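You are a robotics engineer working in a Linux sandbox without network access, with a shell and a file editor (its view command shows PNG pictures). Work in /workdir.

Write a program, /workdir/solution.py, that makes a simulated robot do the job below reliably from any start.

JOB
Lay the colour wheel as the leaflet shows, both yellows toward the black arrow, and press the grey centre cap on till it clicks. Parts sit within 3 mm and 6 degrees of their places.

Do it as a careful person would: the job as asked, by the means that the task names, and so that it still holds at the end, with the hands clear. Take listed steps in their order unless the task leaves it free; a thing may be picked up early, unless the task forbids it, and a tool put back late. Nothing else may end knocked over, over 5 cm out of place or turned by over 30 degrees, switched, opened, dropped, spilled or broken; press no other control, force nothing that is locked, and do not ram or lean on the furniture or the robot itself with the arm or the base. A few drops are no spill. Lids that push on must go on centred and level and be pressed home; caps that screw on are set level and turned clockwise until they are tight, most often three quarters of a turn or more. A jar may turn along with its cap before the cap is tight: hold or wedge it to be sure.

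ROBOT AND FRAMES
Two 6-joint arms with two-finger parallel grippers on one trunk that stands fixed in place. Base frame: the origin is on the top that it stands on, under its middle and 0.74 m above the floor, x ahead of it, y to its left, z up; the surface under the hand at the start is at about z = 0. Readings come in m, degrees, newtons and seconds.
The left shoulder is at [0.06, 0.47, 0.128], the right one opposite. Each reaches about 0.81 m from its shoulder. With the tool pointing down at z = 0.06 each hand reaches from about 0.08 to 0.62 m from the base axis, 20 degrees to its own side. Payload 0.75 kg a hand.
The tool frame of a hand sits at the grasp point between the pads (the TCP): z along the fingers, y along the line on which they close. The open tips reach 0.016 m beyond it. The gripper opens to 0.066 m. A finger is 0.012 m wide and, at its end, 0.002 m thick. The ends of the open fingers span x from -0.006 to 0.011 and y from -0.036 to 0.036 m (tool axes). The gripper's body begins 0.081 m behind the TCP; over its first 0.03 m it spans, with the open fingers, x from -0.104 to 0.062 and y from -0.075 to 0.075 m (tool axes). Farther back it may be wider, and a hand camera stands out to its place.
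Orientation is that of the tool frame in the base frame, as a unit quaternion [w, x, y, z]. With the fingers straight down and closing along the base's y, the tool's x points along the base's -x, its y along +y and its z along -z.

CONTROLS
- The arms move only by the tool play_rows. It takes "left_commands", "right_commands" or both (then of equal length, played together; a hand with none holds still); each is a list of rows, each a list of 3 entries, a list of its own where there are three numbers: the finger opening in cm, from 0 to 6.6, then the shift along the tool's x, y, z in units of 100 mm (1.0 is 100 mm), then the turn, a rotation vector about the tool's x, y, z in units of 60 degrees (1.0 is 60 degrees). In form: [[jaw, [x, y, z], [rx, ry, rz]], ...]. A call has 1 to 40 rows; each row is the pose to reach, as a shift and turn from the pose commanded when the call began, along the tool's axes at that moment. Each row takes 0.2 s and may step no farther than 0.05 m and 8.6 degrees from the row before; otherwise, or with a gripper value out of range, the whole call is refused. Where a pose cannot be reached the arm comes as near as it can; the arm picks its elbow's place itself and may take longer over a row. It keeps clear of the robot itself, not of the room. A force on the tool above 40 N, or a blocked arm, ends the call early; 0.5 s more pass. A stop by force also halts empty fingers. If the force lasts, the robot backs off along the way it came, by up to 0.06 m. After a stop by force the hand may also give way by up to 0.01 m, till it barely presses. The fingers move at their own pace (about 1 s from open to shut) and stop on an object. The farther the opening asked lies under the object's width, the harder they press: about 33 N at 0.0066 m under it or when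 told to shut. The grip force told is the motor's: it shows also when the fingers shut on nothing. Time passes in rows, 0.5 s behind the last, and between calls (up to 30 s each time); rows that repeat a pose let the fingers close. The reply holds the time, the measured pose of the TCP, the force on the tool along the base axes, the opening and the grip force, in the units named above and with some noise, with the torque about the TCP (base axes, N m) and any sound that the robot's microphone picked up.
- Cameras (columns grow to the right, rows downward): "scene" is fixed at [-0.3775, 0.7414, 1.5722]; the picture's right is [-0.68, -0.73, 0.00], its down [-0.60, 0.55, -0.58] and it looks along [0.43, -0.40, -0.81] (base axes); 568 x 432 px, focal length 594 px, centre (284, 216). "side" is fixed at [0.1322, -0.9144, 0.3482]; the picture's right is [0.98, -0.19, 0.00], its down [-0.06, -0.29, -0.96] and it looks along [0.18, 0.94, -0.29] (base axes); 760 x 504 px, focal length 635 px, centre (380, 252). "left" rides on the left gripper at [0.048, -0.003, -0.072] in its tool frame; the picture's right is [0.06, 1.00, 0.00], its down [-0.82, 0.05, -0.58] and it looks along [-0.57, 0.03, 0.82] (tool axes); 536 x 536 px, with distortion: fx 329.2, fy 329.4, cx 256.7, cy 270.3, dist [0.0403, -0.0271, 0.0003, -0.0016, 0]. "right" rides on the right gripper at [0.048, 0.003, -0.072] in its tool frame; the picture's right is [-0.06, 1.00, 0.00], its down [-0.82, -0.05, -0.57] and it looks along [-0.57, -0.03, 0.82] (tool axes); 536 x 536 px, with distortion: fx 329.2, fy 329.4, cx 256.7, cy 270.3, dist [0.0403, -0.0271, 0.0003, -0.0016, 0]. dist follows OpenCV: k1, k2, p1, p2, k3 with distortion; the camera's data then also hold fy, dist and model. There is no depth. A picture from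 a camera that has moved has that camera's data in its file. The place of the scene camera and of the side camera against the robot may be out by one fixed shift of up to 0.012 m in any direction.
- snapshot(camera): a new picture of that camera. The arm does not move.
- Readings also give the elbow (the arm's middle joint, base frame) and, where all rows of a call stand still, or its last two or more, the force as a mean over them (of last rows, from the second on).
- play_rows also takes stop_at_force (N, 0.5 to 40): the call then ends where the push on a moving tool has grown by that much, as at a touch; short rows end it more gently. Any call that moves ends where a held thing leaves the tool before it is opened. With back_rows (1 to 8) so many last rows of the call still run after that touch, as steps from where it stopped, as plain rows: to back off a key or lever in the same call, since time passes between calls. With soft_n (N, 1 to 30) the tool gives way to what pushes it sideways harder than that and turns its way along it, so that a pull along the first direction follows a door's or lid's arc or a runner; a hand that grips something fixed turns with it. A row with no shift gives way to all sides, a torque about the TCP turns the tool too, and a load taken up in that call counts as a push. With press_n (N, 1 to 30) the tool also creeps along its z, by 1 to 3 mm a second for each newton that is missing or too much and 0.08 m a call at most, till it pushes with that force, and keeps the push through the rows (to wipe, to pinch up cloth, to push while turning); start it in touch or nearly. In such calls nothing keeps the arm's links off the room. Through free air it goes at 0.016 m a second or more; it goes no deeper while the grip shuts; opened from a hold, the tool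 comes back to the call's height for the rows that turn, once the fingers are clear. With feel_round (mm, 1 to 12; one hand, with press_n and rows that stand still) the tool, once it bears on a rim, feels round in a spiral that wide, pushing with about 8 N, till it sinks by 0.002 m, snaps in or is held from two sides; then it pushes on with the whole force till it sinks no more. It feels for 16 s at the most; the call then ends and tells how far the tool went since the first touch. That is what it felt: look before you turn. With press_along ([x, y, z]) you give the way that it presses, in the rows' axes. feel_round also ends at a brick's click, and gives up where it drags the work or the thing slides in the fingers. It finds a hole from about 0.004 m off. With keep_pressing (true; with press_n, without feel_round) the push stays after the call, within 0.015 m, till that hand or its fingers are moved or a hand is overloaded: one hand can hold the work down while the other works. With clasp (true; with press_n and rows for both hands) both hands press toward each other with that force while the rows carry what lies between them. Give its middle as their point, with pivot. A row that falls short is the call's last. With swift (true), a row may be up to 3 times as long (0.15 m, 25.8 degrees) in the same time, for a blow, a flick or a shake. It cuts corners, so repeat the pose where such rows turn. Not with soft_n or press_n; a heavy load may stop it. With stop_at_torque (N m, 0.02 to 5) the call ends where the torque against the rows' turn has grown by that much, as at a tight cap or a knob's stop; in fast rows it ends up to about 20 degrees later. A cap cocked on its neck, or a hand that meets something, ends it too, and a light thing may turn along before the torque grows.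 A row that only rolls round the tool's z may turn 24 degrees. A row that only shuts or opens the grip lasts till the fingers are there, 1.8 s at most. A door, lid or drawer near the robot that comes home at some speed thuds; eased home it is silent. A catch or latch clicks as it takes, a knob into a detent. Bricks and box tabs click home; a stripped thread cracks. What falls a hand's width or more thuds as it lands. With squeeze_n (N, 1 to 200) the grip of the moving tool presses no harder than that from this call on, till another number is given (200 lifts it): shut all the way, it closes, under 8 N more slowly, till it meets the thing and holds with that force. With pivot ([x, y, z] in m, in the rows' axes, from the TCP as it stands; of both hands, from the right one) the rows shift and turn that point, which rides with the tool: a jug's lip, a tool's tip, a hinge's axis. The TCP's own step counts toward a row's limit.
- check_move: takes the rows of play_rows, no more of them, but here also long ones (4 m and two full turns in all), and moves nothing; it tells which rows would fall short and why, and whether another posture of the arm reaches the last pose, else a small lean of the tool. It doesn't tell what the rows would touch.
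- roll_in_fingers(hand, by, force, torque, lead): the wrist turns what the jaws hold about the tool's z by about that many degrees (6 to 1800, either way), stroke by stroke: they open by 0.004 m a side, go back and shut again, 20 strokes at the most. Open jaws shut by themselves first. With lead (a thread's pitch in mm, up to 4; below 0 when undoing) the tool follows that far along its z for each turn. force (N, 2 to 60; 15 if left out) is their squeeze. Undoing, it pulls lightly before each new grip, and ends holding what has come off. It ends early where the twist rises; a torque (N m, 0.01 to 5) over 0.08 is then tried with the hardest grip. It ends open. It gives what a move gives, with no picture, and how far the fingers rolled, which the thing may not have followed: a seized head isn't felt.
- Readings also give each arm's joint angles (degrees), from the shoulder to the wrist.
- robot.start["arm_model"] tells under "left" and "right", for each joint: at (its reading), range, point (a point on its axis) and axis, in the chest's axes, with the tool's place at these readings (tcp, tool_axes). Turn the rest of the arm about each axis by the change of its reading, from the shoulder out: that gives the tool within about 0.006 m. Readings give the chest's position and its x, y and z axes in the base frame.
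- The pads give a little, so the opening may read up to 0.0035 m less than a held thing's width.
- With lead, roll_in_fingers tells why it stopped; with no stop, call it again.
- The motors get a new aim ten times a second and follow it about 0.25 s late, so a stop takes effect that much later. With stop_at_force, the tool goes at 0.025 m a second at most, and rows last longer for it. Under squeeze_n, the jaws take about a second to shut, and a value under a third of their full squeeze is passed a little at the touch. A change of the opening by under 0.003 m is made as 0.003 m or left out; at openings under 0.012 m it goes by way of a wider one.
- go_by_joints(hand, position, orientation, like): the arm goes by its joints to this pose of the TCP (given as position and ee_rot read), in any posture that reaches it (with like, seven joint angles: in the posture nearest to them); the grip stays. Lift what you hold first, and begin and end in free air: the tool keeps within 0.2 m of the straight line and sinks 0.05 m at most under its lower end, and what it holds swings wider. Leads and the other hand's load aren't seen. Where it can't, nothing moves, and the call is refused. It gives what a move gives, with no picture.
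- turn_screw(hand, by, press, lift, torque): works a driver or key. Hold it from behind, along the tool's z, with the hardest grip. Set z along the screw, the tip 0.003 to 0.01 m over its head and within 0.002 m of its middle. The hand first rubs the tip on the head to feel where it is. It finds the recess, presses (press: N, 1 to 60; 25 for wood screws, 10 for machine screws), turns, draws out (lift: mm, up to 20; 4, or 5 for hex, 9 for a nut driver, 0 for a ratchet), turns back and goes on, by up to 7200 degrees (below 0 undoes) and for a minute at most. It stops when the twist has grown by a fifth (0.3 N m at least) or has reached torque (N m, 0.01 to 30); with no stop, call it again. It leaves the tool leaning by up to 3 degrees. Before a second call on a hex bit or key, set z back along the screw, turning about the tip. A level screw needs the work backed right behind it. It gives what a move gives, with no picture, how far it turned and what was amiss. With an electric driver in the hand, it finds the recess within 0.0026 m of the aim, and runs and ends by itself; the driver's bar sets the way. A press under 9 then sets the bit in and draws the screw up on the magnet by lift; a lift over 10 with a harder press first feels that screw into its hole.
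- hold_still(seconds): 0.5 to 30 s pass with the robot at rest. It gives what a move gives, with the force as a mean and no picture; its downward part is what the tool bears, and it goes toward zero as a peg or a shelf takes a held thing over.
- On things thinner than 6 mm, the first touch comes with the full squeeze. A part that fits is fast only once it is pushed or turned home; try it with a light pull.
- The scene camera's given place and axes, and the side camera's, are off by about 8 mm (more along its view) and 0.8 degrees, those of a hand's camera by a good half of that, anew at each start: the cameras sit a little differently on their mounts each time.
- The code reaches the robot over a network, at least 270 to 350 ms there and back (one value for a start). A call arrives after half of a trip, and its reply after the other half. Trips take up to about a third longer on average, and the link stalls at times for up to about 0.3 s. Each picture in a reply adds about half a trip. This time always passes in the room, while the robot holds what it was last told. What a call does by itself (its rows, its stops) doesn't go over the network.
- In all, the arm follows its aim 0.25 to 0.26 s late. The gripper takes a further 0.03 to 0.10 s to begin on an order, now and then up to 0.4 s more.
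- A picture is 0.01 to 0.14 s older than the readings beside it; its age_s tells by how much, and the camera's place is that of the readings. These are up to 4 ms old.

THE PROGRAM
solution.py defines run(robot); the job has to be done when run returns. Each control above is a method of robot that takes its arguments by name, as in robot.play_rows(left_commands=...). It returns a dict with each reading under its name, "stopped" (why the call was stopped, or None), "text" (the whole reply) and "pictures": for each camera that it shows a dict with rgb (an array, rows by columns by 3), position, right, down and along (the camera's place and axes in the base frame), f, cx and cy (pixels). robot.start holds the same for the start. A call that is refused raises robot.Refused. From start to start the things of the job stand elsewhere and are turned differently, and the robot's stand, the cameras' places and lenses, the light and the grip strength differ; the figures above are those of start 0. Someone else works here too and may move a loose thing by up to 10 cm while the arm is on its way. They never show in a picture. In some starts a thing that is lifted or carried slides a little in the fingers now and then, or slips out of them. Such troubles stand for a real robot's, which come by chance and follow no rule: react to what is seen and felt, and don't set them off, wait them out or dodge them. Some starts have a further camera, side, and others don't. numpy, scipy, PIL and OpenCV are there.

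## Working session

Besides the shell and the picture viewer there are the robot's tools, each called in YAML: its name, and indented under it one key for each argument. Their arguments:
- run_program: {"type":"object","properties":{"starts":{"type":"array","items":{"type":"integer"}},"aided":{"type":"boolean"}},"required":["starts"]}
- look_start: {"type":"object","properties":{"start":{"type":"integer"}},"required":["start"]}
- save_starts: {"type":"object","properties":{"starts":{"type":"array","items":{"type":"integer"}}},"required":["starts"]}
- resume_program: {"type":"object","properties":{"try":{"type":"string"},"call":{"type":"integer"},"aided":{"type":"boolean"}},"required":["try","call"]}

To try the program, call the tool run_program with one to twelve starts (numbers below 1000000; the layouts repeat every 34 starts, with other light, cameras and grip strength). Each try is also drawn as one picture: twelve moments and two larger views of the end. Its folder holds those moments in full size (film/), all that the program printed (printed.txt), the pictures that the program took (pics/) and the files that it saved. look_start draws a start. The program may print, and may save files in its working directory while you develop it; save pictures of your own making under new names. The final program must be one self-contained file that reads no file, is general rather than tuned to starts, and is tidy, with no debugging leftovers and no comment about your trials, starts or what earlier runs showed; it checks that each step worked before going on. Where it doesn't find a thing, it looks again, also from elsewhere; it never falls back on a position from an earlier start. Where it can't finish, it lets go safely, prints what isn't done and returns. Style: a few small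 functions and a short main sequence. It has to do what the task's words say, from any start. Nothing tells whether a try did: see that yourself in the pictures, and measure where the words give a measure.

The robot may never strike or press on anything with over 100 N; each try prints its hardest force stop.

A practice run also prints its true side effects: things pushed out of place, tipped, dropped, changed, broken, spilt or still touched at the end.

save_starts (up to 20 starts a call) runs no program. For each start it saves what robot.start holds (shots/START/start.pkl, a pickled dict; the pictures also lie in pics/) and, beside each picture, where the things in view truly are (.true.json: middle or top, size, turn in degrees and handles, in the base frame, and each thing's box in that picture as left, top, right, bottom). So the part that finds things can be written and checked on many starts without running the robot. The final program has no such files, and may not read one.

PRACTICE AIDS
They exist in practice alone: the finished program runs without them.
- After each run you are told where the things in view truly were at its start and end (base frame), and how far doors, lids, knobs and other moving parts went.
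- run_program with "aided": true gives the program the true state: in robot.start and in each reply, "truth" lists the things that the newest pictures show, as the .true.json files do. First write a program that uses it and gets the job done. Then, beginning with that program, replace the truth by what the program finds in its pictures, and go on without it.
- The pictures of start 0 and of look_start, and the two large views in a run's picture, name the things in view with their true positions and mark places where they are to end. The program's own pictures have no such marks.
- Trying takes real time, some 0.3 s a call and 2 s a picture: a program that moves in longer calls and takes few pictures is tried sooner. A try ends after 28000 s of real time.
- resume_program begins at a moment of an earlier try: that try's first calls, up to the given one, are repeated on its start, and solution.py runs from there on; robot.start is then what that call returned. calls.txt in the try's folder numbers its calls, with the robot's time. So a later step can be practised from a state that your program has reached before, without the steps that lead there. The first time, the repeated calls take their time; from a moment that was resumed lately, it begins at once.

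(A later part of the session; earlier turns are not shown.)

View /workdir/v/m0.jpg

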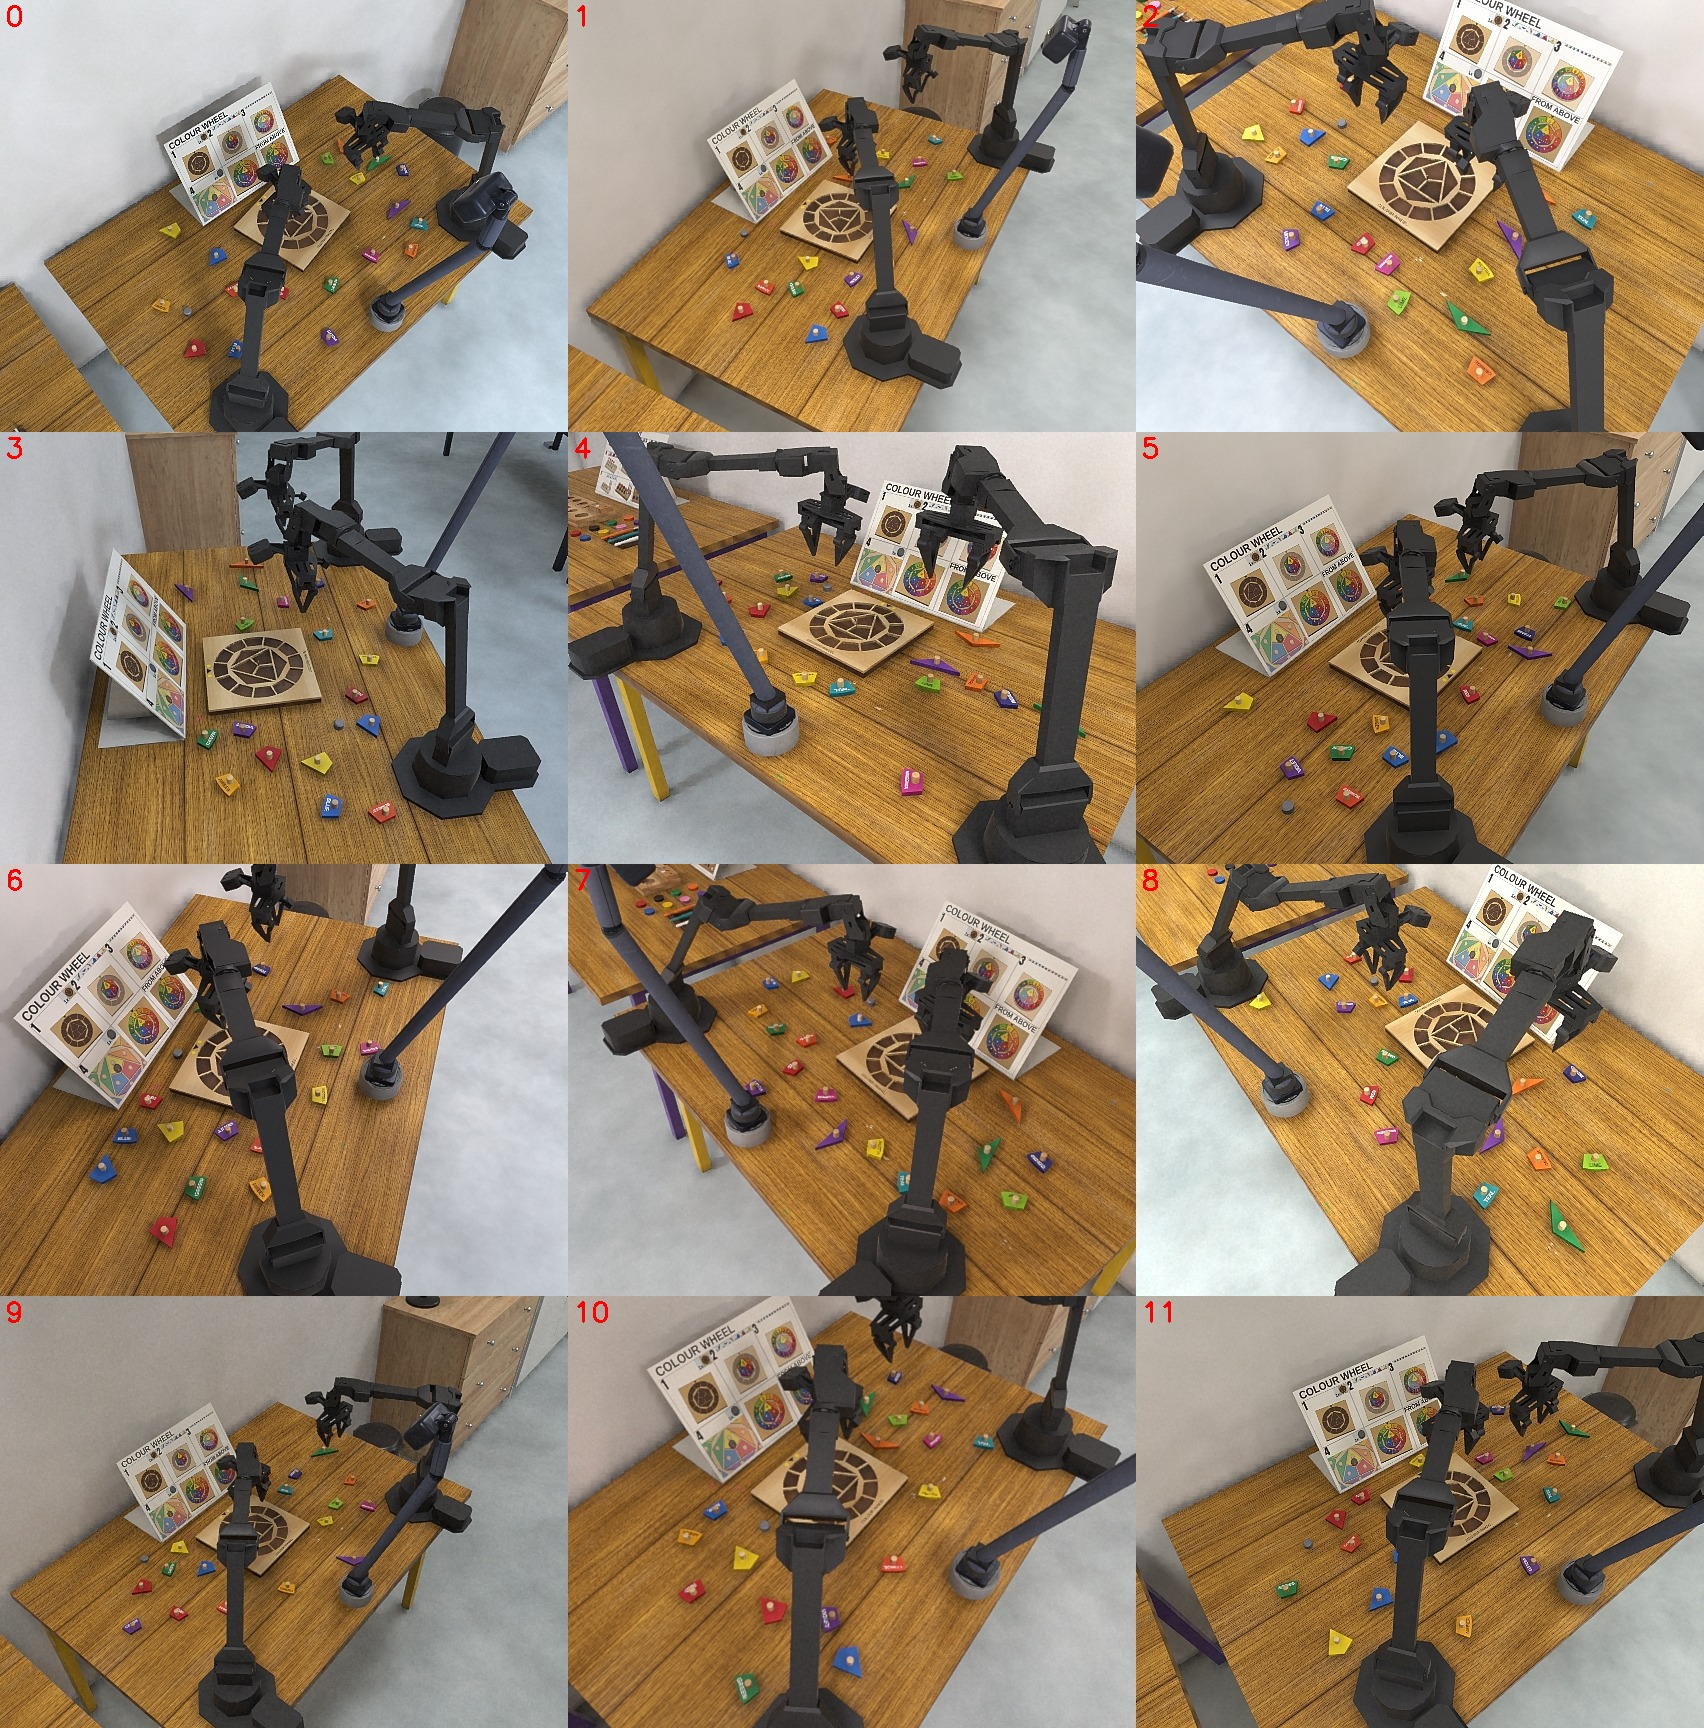

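View /workdir/v/m1.jpg

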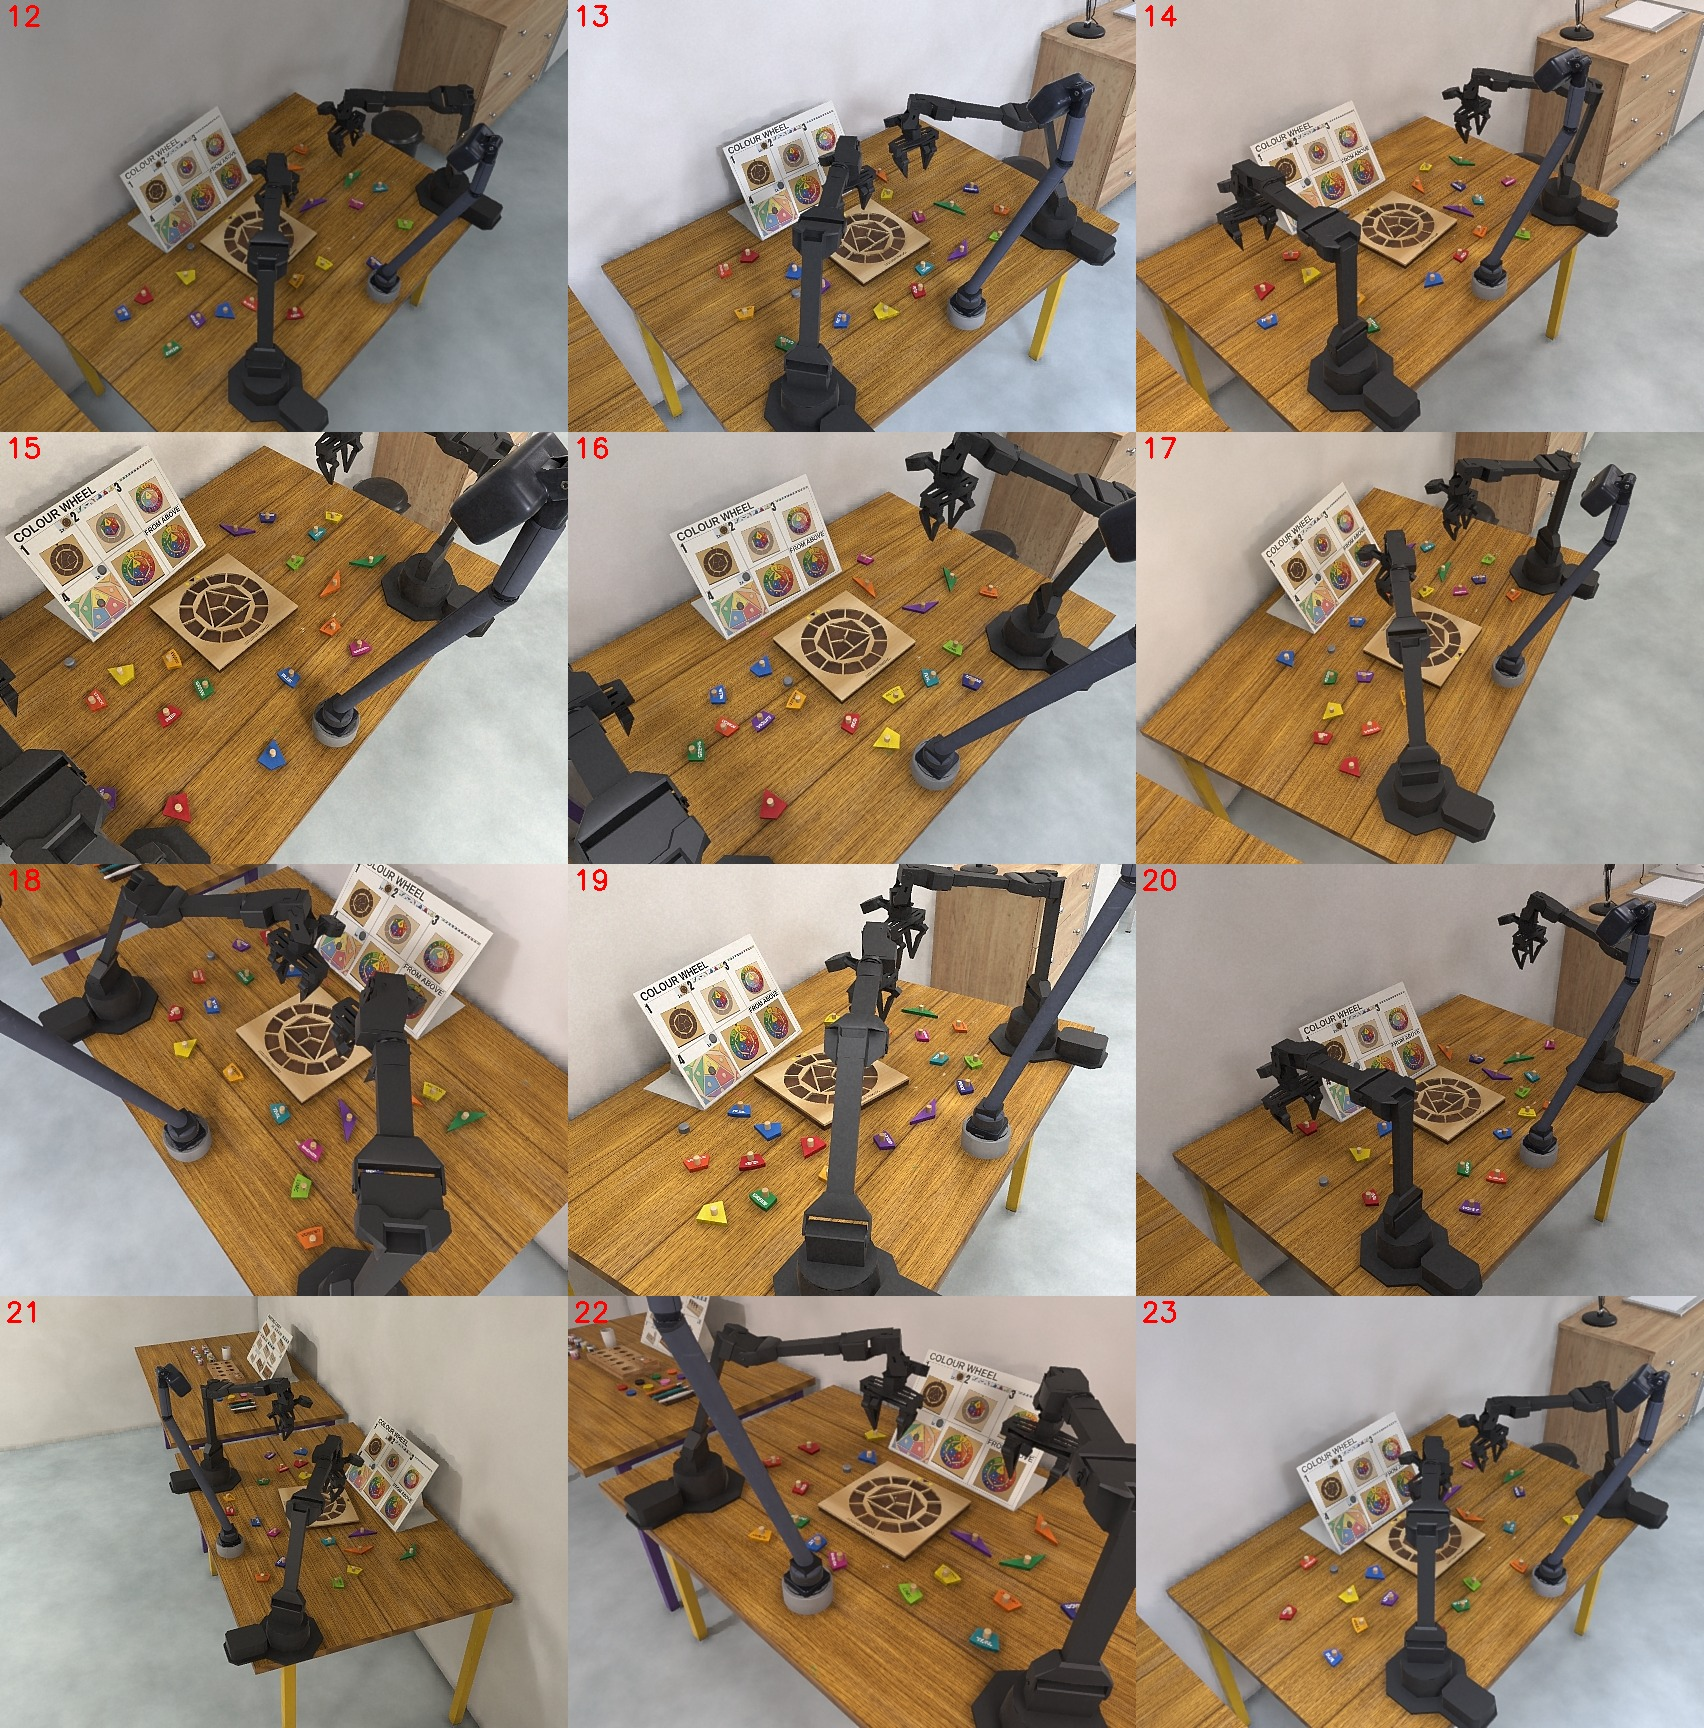

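View /workdir/v/m2.jpg

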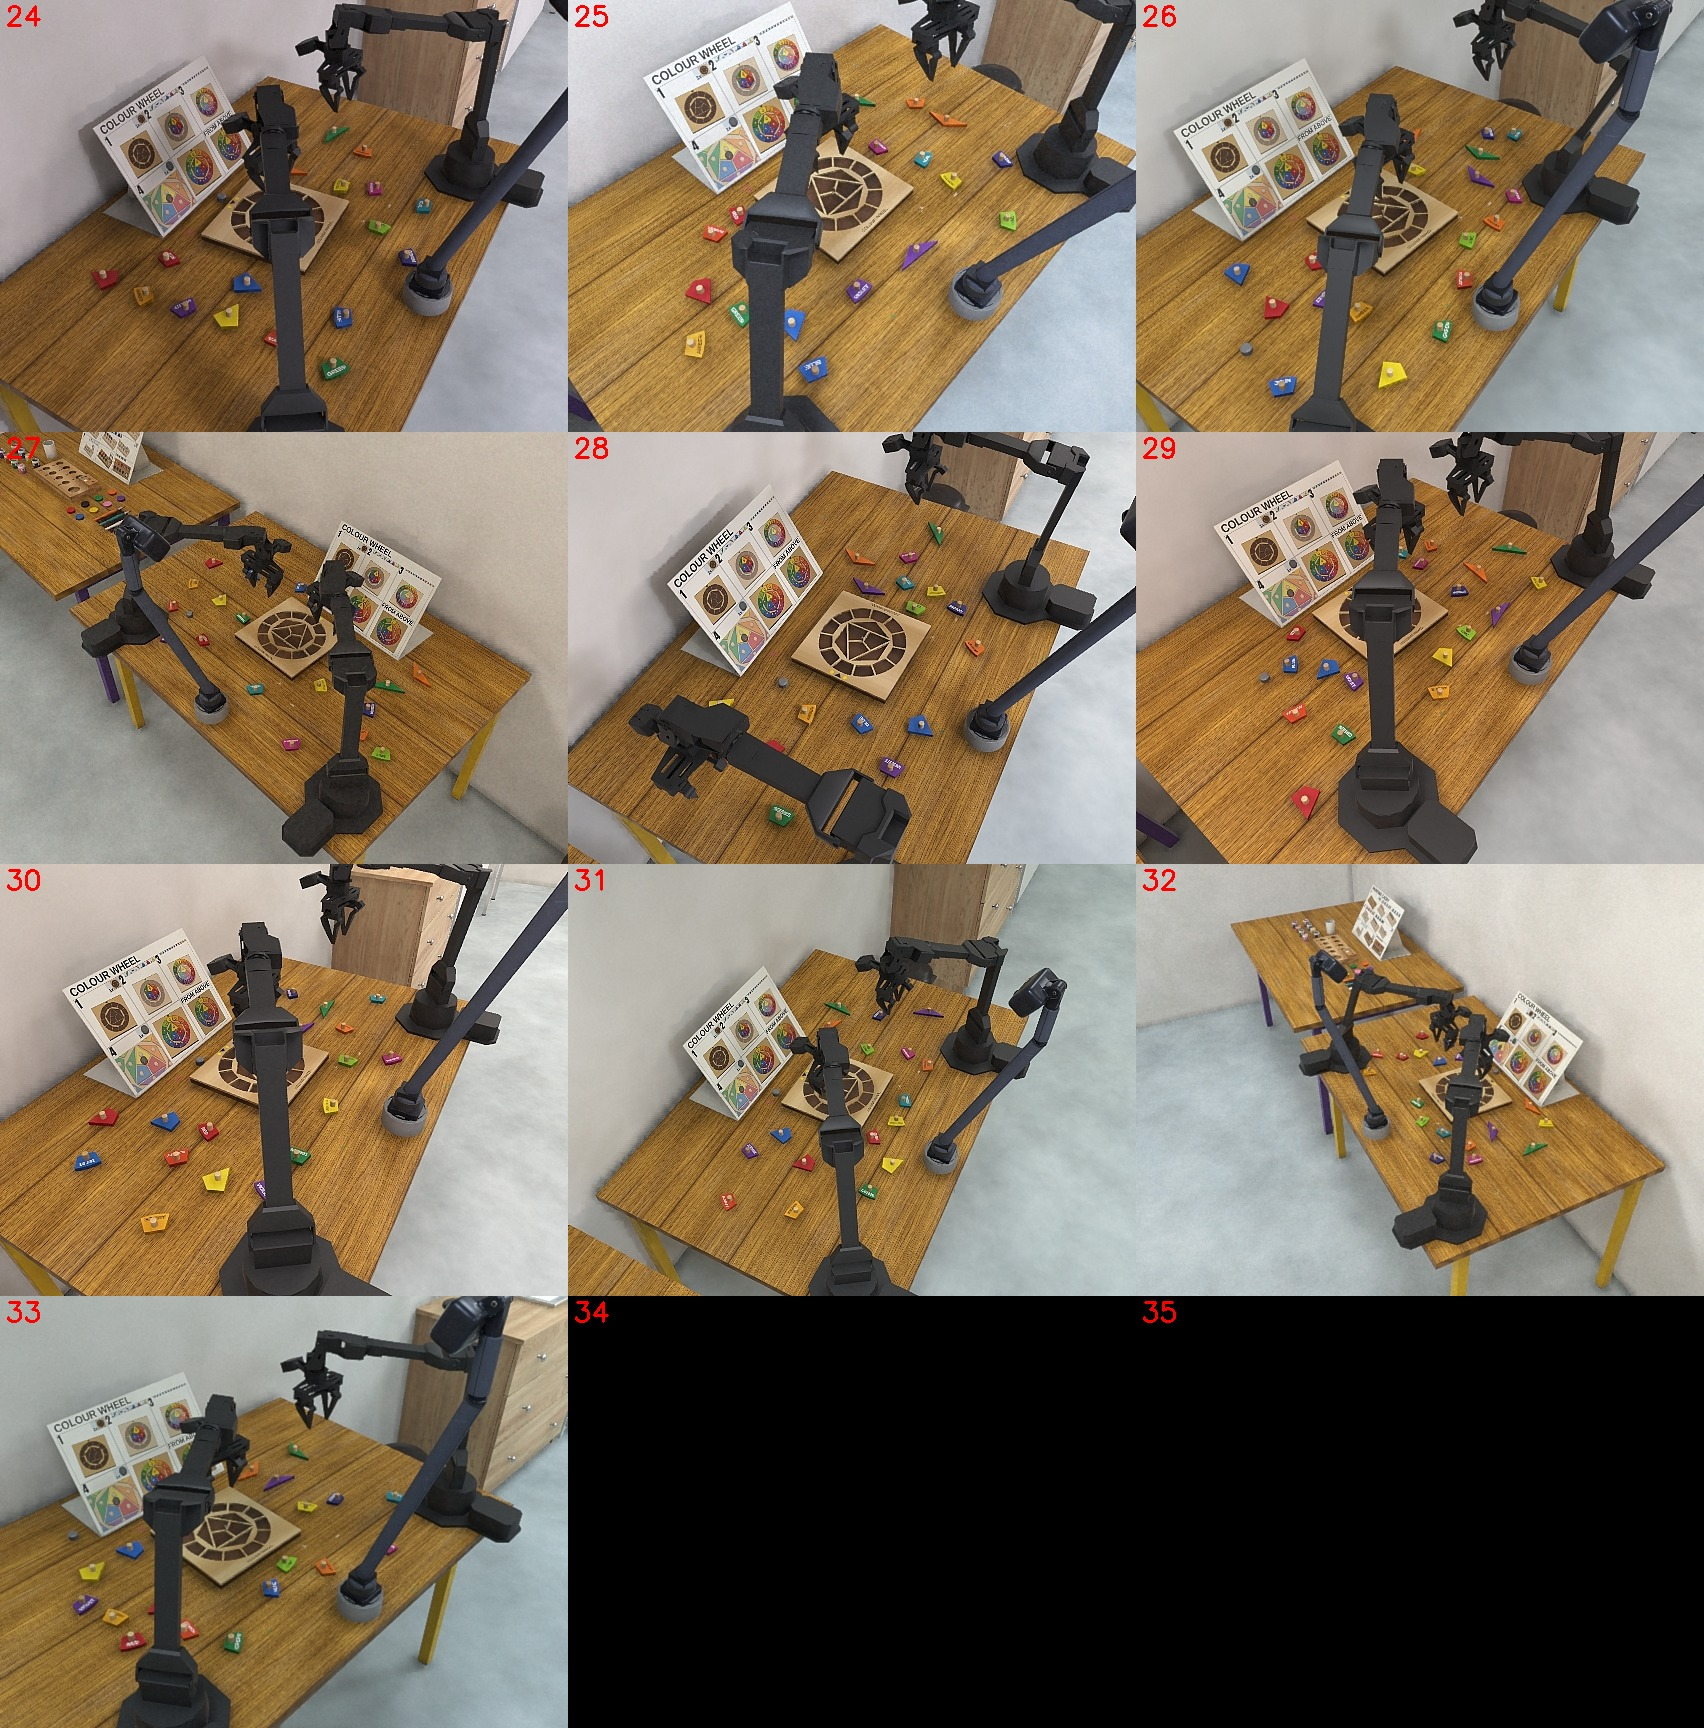

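```bash
cd /workdir; python3 - <<'E'
import cv2,numpy as np,json,glob
ims=[]
for s in range(36):
    im=cv2.imread(f'shots/{s}/pics/000_left.png') if s<34 else np.zeros((536,536,3),np.uint8)
    im=cv2.resize(im[::-1,::-1].copy(),(300,300),interpolation=cv2.INTER_AREA)
    cv2.putText(im,str(s),(5,25),0,0.9,(0,0,255),2); ims.append(im)
cv2.imwrite('v/m0.jpg',np.vstack([np.hstack(ims[i:i+6]) for i in range(0,36,6)]),[1,92])
R={}
for s in range(34):
    T={}
    for f in glob.glob(f'shots/{s}/pics/*.true.json'):
        for t in json.load(open(f))['things']: T[t['name']]=t
    P=np.array([t['centre'][:2] for n,t in T.items() if 'board' not in n])
    D=np.linalg.norm(P[:,None]-P[None],axis=2)+np.eye(len(P))
    for n,t in T.items(): R.setdefault(n,[]).append(t['centre'][:2])
    print(s,round(D.min(),3),end='; ')
print()
for n,p in R.items():
    p=np.array(p); dl=np.linalg.norm(p-[.06,.47],axis=1); dr=np.linalg.norm(p-[.06,-.47],axis=1)
    d=np.minimum(dl,dr)
    print(n,p.min(0),p.max(0),d.min().round(3),d.max().round(3),np.linalg.norm(p,axis=1).min().round(3))
import matplotlib
E
```

```text
0 0.096; 1 0.101; 2 0.075; 3 0.102; 4 0.072; 5 0.084; 6 0.081; 7 0.085; 8 0.081; 9 0.079; 10 0.087; 11 0.082; 12 0.08; 13 0.088; 14 0.11; 15 0.084; 16 0.083; 17 0.086; 18 0.077; 19 0.098; 20 0.08; 21 0.092; 22 0.073; 23 0.1; 24 0.088; 25 0.072; 26 0.086; 27 0.101; 28 0.083; 29 0.079; 30 0.098; 31 0.085; 32 0.07; 33 0.08; 
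colour wheel board [ 0.28 -0.1 ] [0.441 0.132] 0.475 0.581 0.28
yellow kite [0.088 0.03 ] [0.663 0.541] 0.136 0.629 0.117
red kite [0.124 0.188] [0.64  0.584] 0.139 0.602 0.353
blue kite [0.06  0.059] [0.612 0.555] 0.168 0.591 0.149
orange triangle [ 0.245 -0.422] [ 0.62  -0.075] 0.233 0.613 0.368
violet triangle [ 0.076 -0.591] [0.595 0.062] 0.233 0.585 0.127
green triangle [ 0.163 -0.606] [ 0.61  -0.129] 0.161 0.593 0.238
yellow segment [ 0.094 -0.548] [0.587 0.097] 0.185 0.65 0.151
amber segment [0.045 0.087] [0.55  0.496] 0.148 0.517 0.198
orange segment [ 0.065 -0.553] [ 0.627 -0.003] 0.142 0.614 0.103
scarlet segment [ 0.034 -0.037] [0.595 0.543] 0.138 0.539 0.109
red segment [ 0.055 -0.107] [0.552 0.585] 0.158 0.567 0.148
magenta segment [ 0.047 -0.521] [0.6   0.034] 0.143 0.546 0.107
violet segment [0.019 0.052] [0.538 0.573] 0.144 0.518 0.122
indigo segment [ 0.075 -0.567] [ 0.589 -0.058] 0.147 0.56 0.095
blue segment [ 0.113 -0.029] [0.598 0.59 ] 0.158 0.628 0.124Traceback (most recent call last):
  File "<stdin>", line 22, in <module>
ModuleNotFoundError: No module named 'matplotlib'
```

View /workdir/v/m0.jpg

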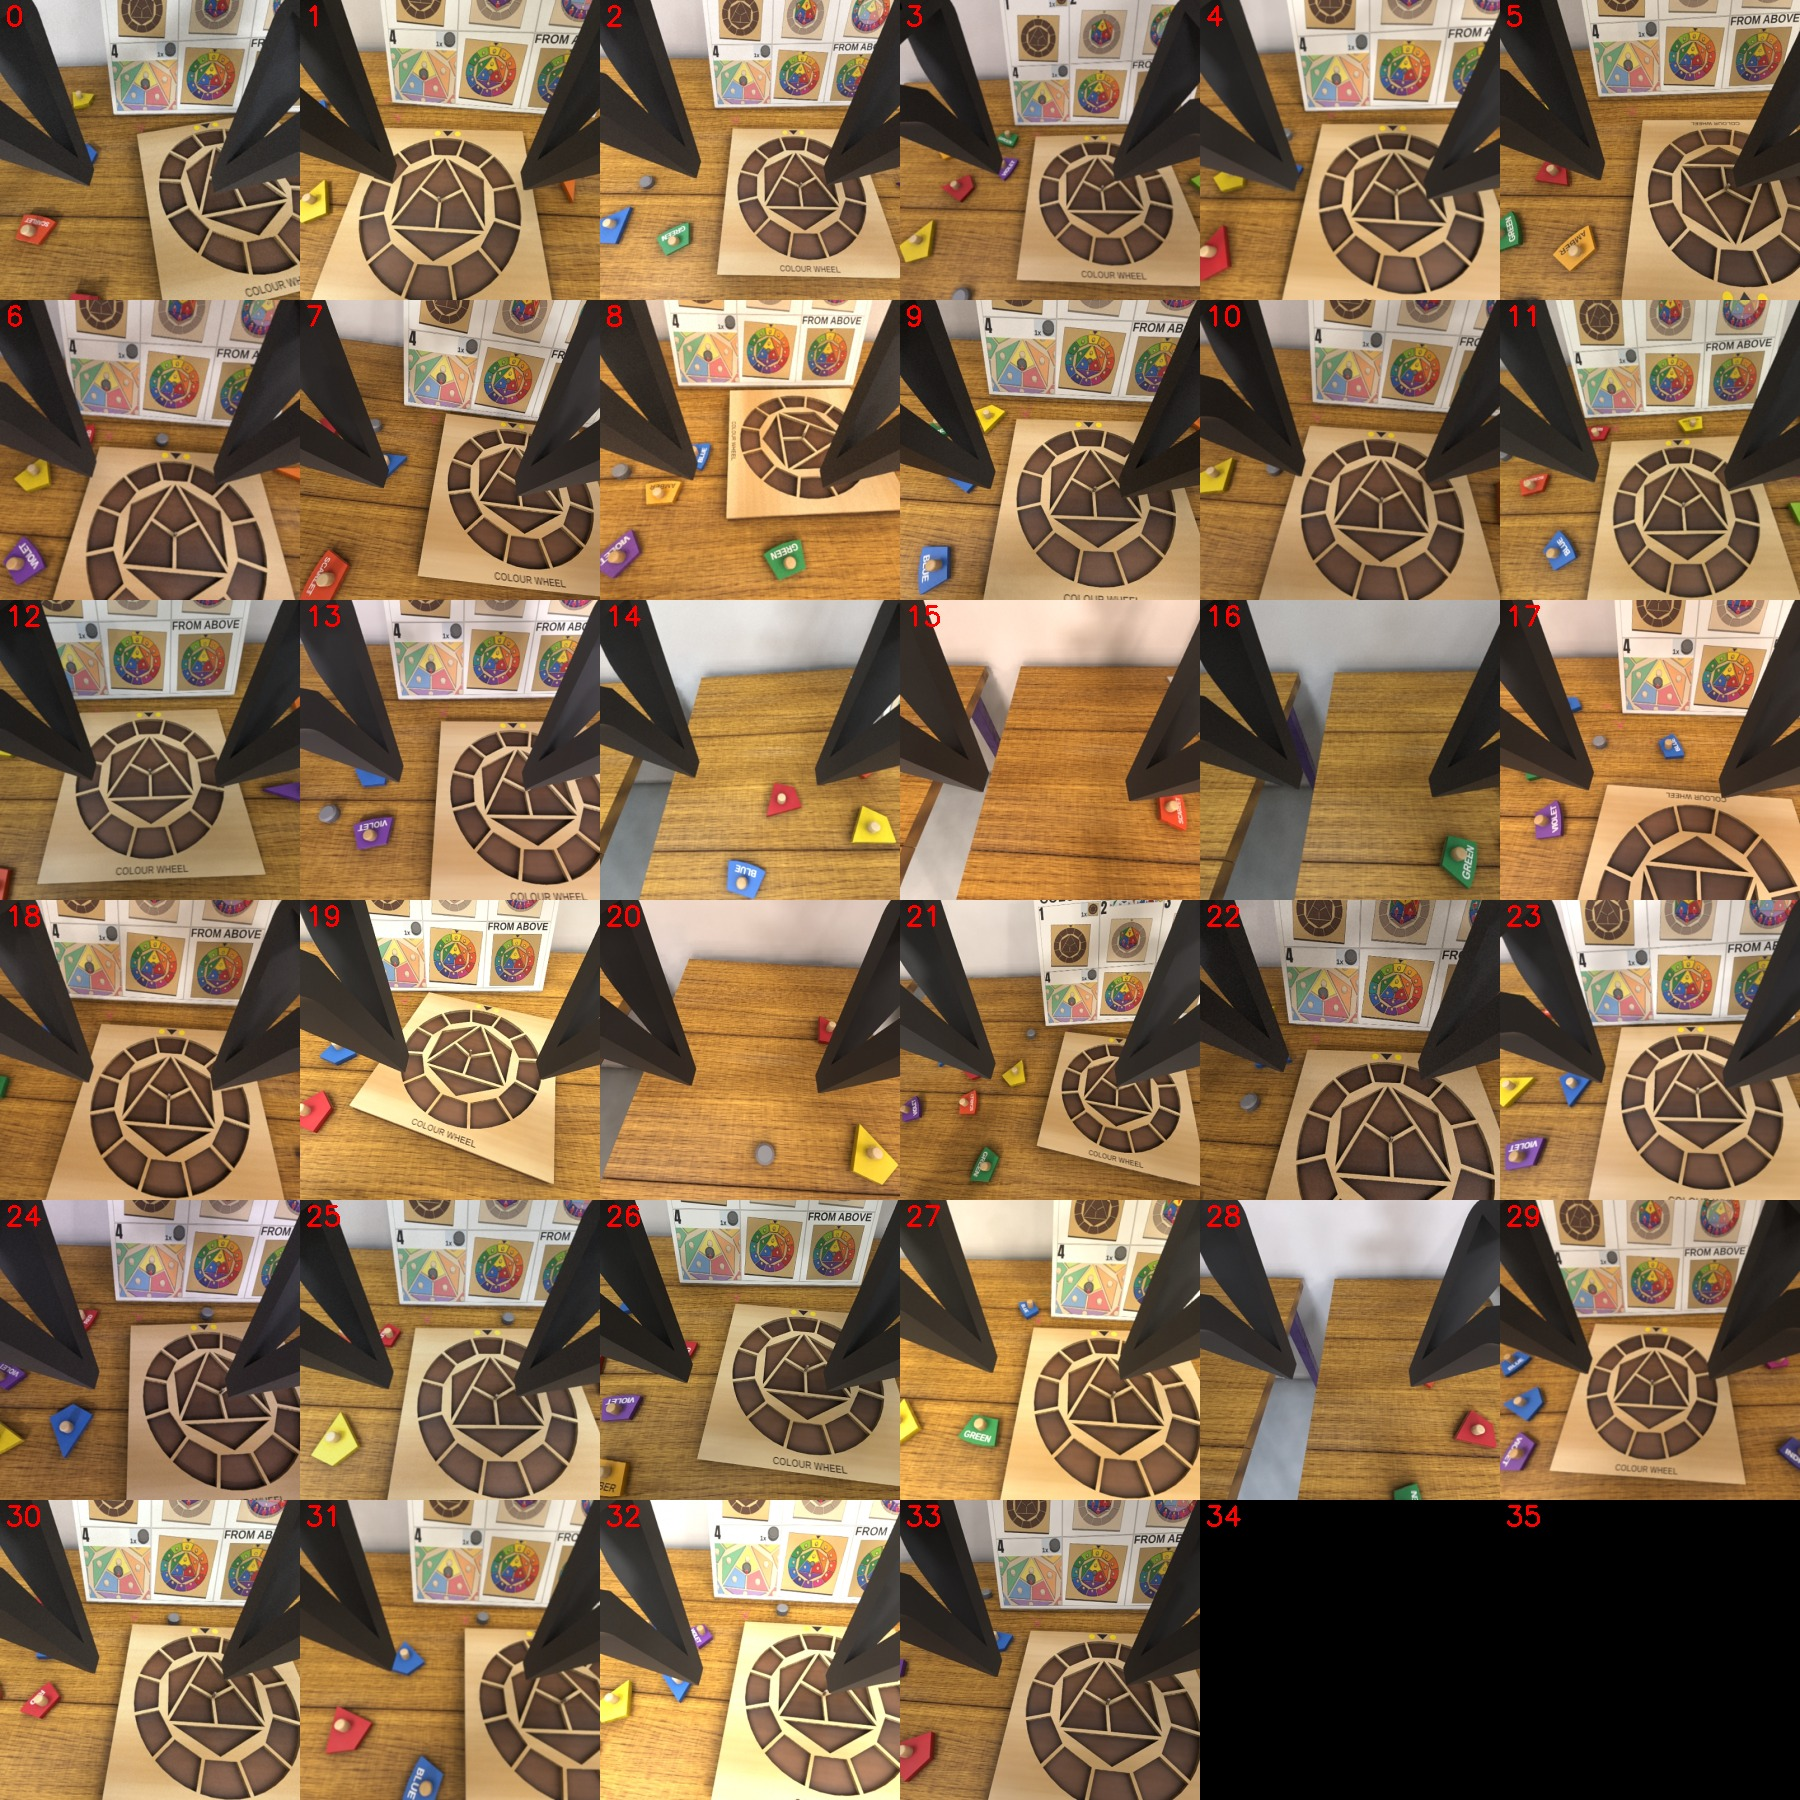

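```bash
cd /workdir; mkdir -p dev; cat > dev/explore_base.py <<'E'
import numpy as np, pickle, time
from scipy.spatial.transform import Rotation as Rot
LOG=[]
def quat(q): return Rot.from_quat([q[1],q[2],q[3],q[0]]).as_matrix()
def down(yaw):
    return Rot.from_euler('z',yaw,degrees=True).as_matrix()@np.diag([-1.,1,-1])
class Arm:
    def __init__(s,robot,hand):
        s.r=robot; s.h=hand; s.last=robot.start
        s.p=np.array(robot.start[hand+'_position']); s.R=down(0); s.jaw=6.6
    def go(s,p,R=None,jaw=None,step=0.03,hold=1,tag='',**kw):
        R=s.R if R is None else R; p=np.array(p,float)
        if jaw is not None: s.jaw=jaw
        d=s.R.T@(p-s.p); rv=Rot.from_matrix(s.R.T@R).as_rotvec(degrees=True)
        n=int(max(1,np.ceil(np.linalg.norm(d)/step),np.ceil(np.linalg.norm(rv)/8)))
        rows=[[s.jaw,list(d*10*min(k,n)/n),list(rv/60*min(k,n)/n)] for k in range(1,n+1+hold)]
        t=time.time()
        out=s.r.play_rows(**{s.h+'_commands':rows},**kw)
        s.p,s.R,s.last=p,R,out
        e=np.array(out[s.h+'_position'])-p
        er=Rot.from_matrix(quat(out[s.h+'_ee_rot'])@R.T).as_rotvec(degrees=True)
        print(tag,s.h,'cmd',p.round(4),'err',(e*1000).round(1),er.round(2),'F',out[s.h+'_ft_force'],'gap',out[s.h+'_finger_gap'],'t',out['time_s'],out['stopped'],list(out.get('pictures',{})),'rt %.1f'%(time.time()-t))
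        LOG.append(dict(tag=tag,hand=s.h,p=p,R=R,out={k:v for k,v in out.items() if k!='pictures'}))
        return out
    def snap(s,tag='',cam=None):
        t=time.time()
        out=s.r.snapshot(camera=cam or s.h)
        pics={c:{k:np.array(v[k]) for k in v} for c,v in out['pictures'].items()}
        LOG.append(dict(tag=tag,hand=s.h,p=s.p,R=s.R,out={k:v for k,v in out.items() if k!='pictures'},pics=pics))
        print('  snap',tag,list(pics),out.get('time_s'),'rt %.1f'%(time.time()-t))
        return out
def save(): pickle.dump(LOG,open('log.pkl','wb'))
E
cat dev/explore_base.py - > solution.py <<'E'
def run(robot):
    L=Arm(robot,'left'); R=Arm(robot,'right')
    o=R.go([0.3,-0.42,0.25]); print(o['text']); print(o.keys())
    bx,by=0.39,0.0
    L.go([bx-0.1,by,0.2]); o=L.snap('a'); print(o['text']); print(o.keys())
    L.go([bx-0.1,by,0.2],jaw=0,hold=6); L.snap('closed')
    L.go([bx-0.1,by,0.2],jaw=1.2,hold=4); L.snap('12')
    L.go([bx-0.1,by,0.2],jaw=3.0,hold=4); L.snap('30')
    L.go([bx-0.1,by,0.2],jaw=6.6,hold=4)
    # camera straight down
    tilt=Rot.from_euler('y',35,degrees=True).as_matrix()
    L.go([bx+0.04,by,0.17],tilt@down(0)); L.snap('top')
    L.go([bx+0.04,by,0.12],tilt@down(0)); L.snap('top2')
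    for yaw in (0,-60,-120,60):
        L.go([bx-0.02,by,0.10],down(yaw)); L.snap('y%d'%yaw)
    L.go([bx,by,0.06],down(0)); L.snap('low')
    p=np.array([bx,by,0.06])
    for d in ([1,0,0],[1,0,0],[1,0,0],[1,0,0],[-1,0,0],[-1,0,0],[-1,0,0],[-1,0,0],[0,1,0],[0,1,0],[0,1,0],[0,1,0],[0,-1,0],[0,-1,0],[0,-1,0],[0,-1,0],[0,0,1],[0,0,1],[0,0,1],[0,0,1],[0,0,-1],[0,0,-1],[0,0,-1],[0,0,-1]):
        p=p+np.array(d)*0.002; L.go(p)
    L.snap('low2')
    save()
E
```

```text
(no output)
```

run_program:
  starts: [10]
  aided: true

```text
start 10: the program ran to its end; ended at 68 s after 49 calls; force stops 0; side effects: none; picture: runs/004_start10/film.png
truly, at the start (base frame, m): colour wheel board middle [0.39, 0.0, 0.019], turned -90.0 degrees; yellow kite middle [0.419, 0.267, 0.014], turned -109.0 degrees; red kite middle [0.29, 0.317, 0.014], turned -98.0 degrees; blue kite middle [0.094, 0.305, 0.014], turned 76.0 degrees; orange triangle middle [0.387, -0.19, 0.014], turned 12.0 degrees; violet triangle middle [0.346, -0.467, 0.014], turned 1.0 degrees; green triangle middle [0.506, -0.299, 0.014], turned -67.0 degrees; yellow segment middle [0.194, -0.138, 0.014], turned 30.0 degrees; amber segment middle [0.55, 0.305, 0.014], turned -157.0 degrees; orange segment middle [0.371, -0.374, 0.014], turned 23.0 degrees; scarlet segment middle [0.15, 0.08, 0.014], turned 39.0 degrees; red segment middle [0.442, 0.389, 0.014], turned -100.0 degrees; magenta segment middle [0.281, -0.293, 0.014], turned 85.0 degrees; violet segment middle [0.182, 0.26, 0.014], turned -38.0 degrees; indigo segment middle [0.506, -0.444, 0.014], turned 106.0 degrees; blue segment middle [0.557, 0.218, 0.014], turned -98.0 degrees
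truly, at the end (base frame, m): colour wheel board middle [0.39, 0.0, 0.019], turned -90.0 degrees; yellow kite middle [0.419, 0.267, 0.014], turned -109.0 degrees; red kite middle [0.29, 0.317, 0.014], turned -98.0 degrees; blue kite middle [0.094, 0.305, 0.014], turned 76.0 degrees; orange triangle middle [0.387, -0.19, 0.014], turned 12.0 degrees; violet triangle middle [0.346, -0.467, 0.014], turned 1.0 degrees; green triangle middle [0.506, -0.299, 0.014], turned -67.0 degrees; yellow segment middle [0.194, -0.138, 0.014], turned 30.0 degrees; amber segment middle [0.55, 0.305, 0.014], turned -157.0 degrees; orange segment middle [0.371, -0.374, 0.014], turned 23.0 degrees; scarlet segment middle [0.15, 0.08, 0.014], turned 39.0 degrees; red segment middle [0.442, 0.389, 0.014], turned -100.0 degrees; magenta segment middle [0.281, -0.293, 0.014], turned 85.0 degrees; violet segment middle [0.182, 0.26, 0.014], turned -38.0 degrees; indigo segment middle [0.506, -0.444, 0.014], turned 106.0 degrees; blue segment middle [0.557, 0.218, 0.014], turned -98.0 degrees
ap 0.066 t 44.0 None [] rt 0.2
 left cmd [0.394 0.    0.06 ] err [-59.4   3.2  24. ] [  0.46 -29.32  -0.46] F [0.1, 0.2, 2.0] gap 0.066 t 45.3 None [] rt 0.2
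 left cmd [0.392 0.    0.06 ] err [-59.2   2.5  23.2] [  0.35 -29.32  -0.35] F [0.9, 0.0, 2.2] gap 0.066 t 46.5 None [] rt 0.2
 left cmd [0.39 0.   0.06] err [-58.5   2.5  22.4] [  0.35 -29.18  -0.35] F [1.0, 0.2, 2.0] gap 0.066 t 47.7 None [] rt 0.3
 left cmd [0.39  0.002 0.06 ] err [-59.2   1.9  19.8] [  0.58 -29.07  -0.35] F [3.3, -7.7, 2.3] gap 0.066 t 48.9 None [] rt 0.2
 left cmd [0.39  0.004 0.06 ] err [-59.8   1.4  16.4] [  0.93 -28.96  -0.7 ] F [3.7, -8.8, 0.9] gap 0.066 t 50.1 None [] rt 0.2
 left cmd [0.39  0.006 0.06 ] err [-60.8   1.7  12.8] [  1.27 -28.85  -0.81] F [4.4, -12.5, -0.3] gap 0.066 t 51.4 None [] rt 0.2
 left cmd [0.39  0.008 0.06 ] err [-61.6   1.9   9.4] [  1.62 -28.71  -0.93] F [5.7, -15.6, -2.1] gap 0.066 t 52.6 None [] rt 0.2
 left cmd [0.39  0.006 0.06 ] err [-61.6   4.    9.6] [  1.5  -28.71  -1.04] F [1.1, -3.4, -4.0] gap 0.066 t 53.8 None [] rt 0.3
 left cmd [0.39  0.004 0.06 ] err [-61.2   5.3  11.7] [  1.39 -28.85  -0.81] F [-1.1, 6.1, -3.5] gap 0.066 t 55.0 None [] rt 0.2
 left cmd [0.39  0.002 0.06 ] err [-60.3   5.1  15.5] [  1.04 -28.96  -0.7 ] F [-3.0, 8.7, -1.6] gap 0.066 t 56.2 None [] rt 0.2
 left cmd [0.39 0.   0.06] err [-59.2   5.5  18.2] [  0.69 -29.18  -0.46] F [-3.6, 11.6, -2.2] gap 0.066 t 57.4 None [] rt 0.2
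 left cmd [0.39  0.    0.062] err [-59.7   5.2  16.7] [  0.81 -29.18  -0.46] F [-3.7, 10.7, -0.9] gap 0.066 t 58.6 None [] rt 0.2
 left cmd [0.39  0.    0.064] err [-61.1   4.8  15.6] [  0.93 -29.18  -0.46] F [-2.3, 9.4, -3.0] gap 0.066 t 59.9 None [] rt 0.3
 left cmd [0.39  0.    0.066] err [-61.8   4.7  13.6] [  0.93 -29.07  -0.46] F [-0.7, 3.5, -1.6] gap 0.066 t 61.1 None [] rt 0.2
 left cmd [0.39  0.    0.068] err [-63.6   4.8  12. ] [  1.16 -28.96  -0.58] F [-1.2, 5.5, -2.5] gap 0.066 t 62.3 None [] rt 0.2
 left cmd [0.39  0.    0.066] err [-63.6   4.6  14.2] [  1.27 -29.07  -0.58] F [-1.6, 3.7, -1.2] gap 0.066 t 63.5 None [] rt 0.2
 left cmd [0.39  0.    0.064] err [-63.6   3.9  16.3] [  1.04 -29.07  -0.69] F [-1.5, 4.9, -0.7] gap 0.066 t 64.7 None [] rt 0.2
 left cmd [0.39  0.    0.062] err [-62.9   3.2  18.3] [  0.81 -29.07  -0.58] F [-2.7, 4.9, 1.2] gap 0.066 t 65.9 None [] rt 0.3
 left cmd [0.39 0.   0.06] err [-62.    3.1  20.4] [  0.58 -29.18  -0.69] F [-3.0, 6.1, 2.5] gap 0.066 t 67.1 None [] rt 0.2
  snap low2 ['left'] None rt 0.6
```

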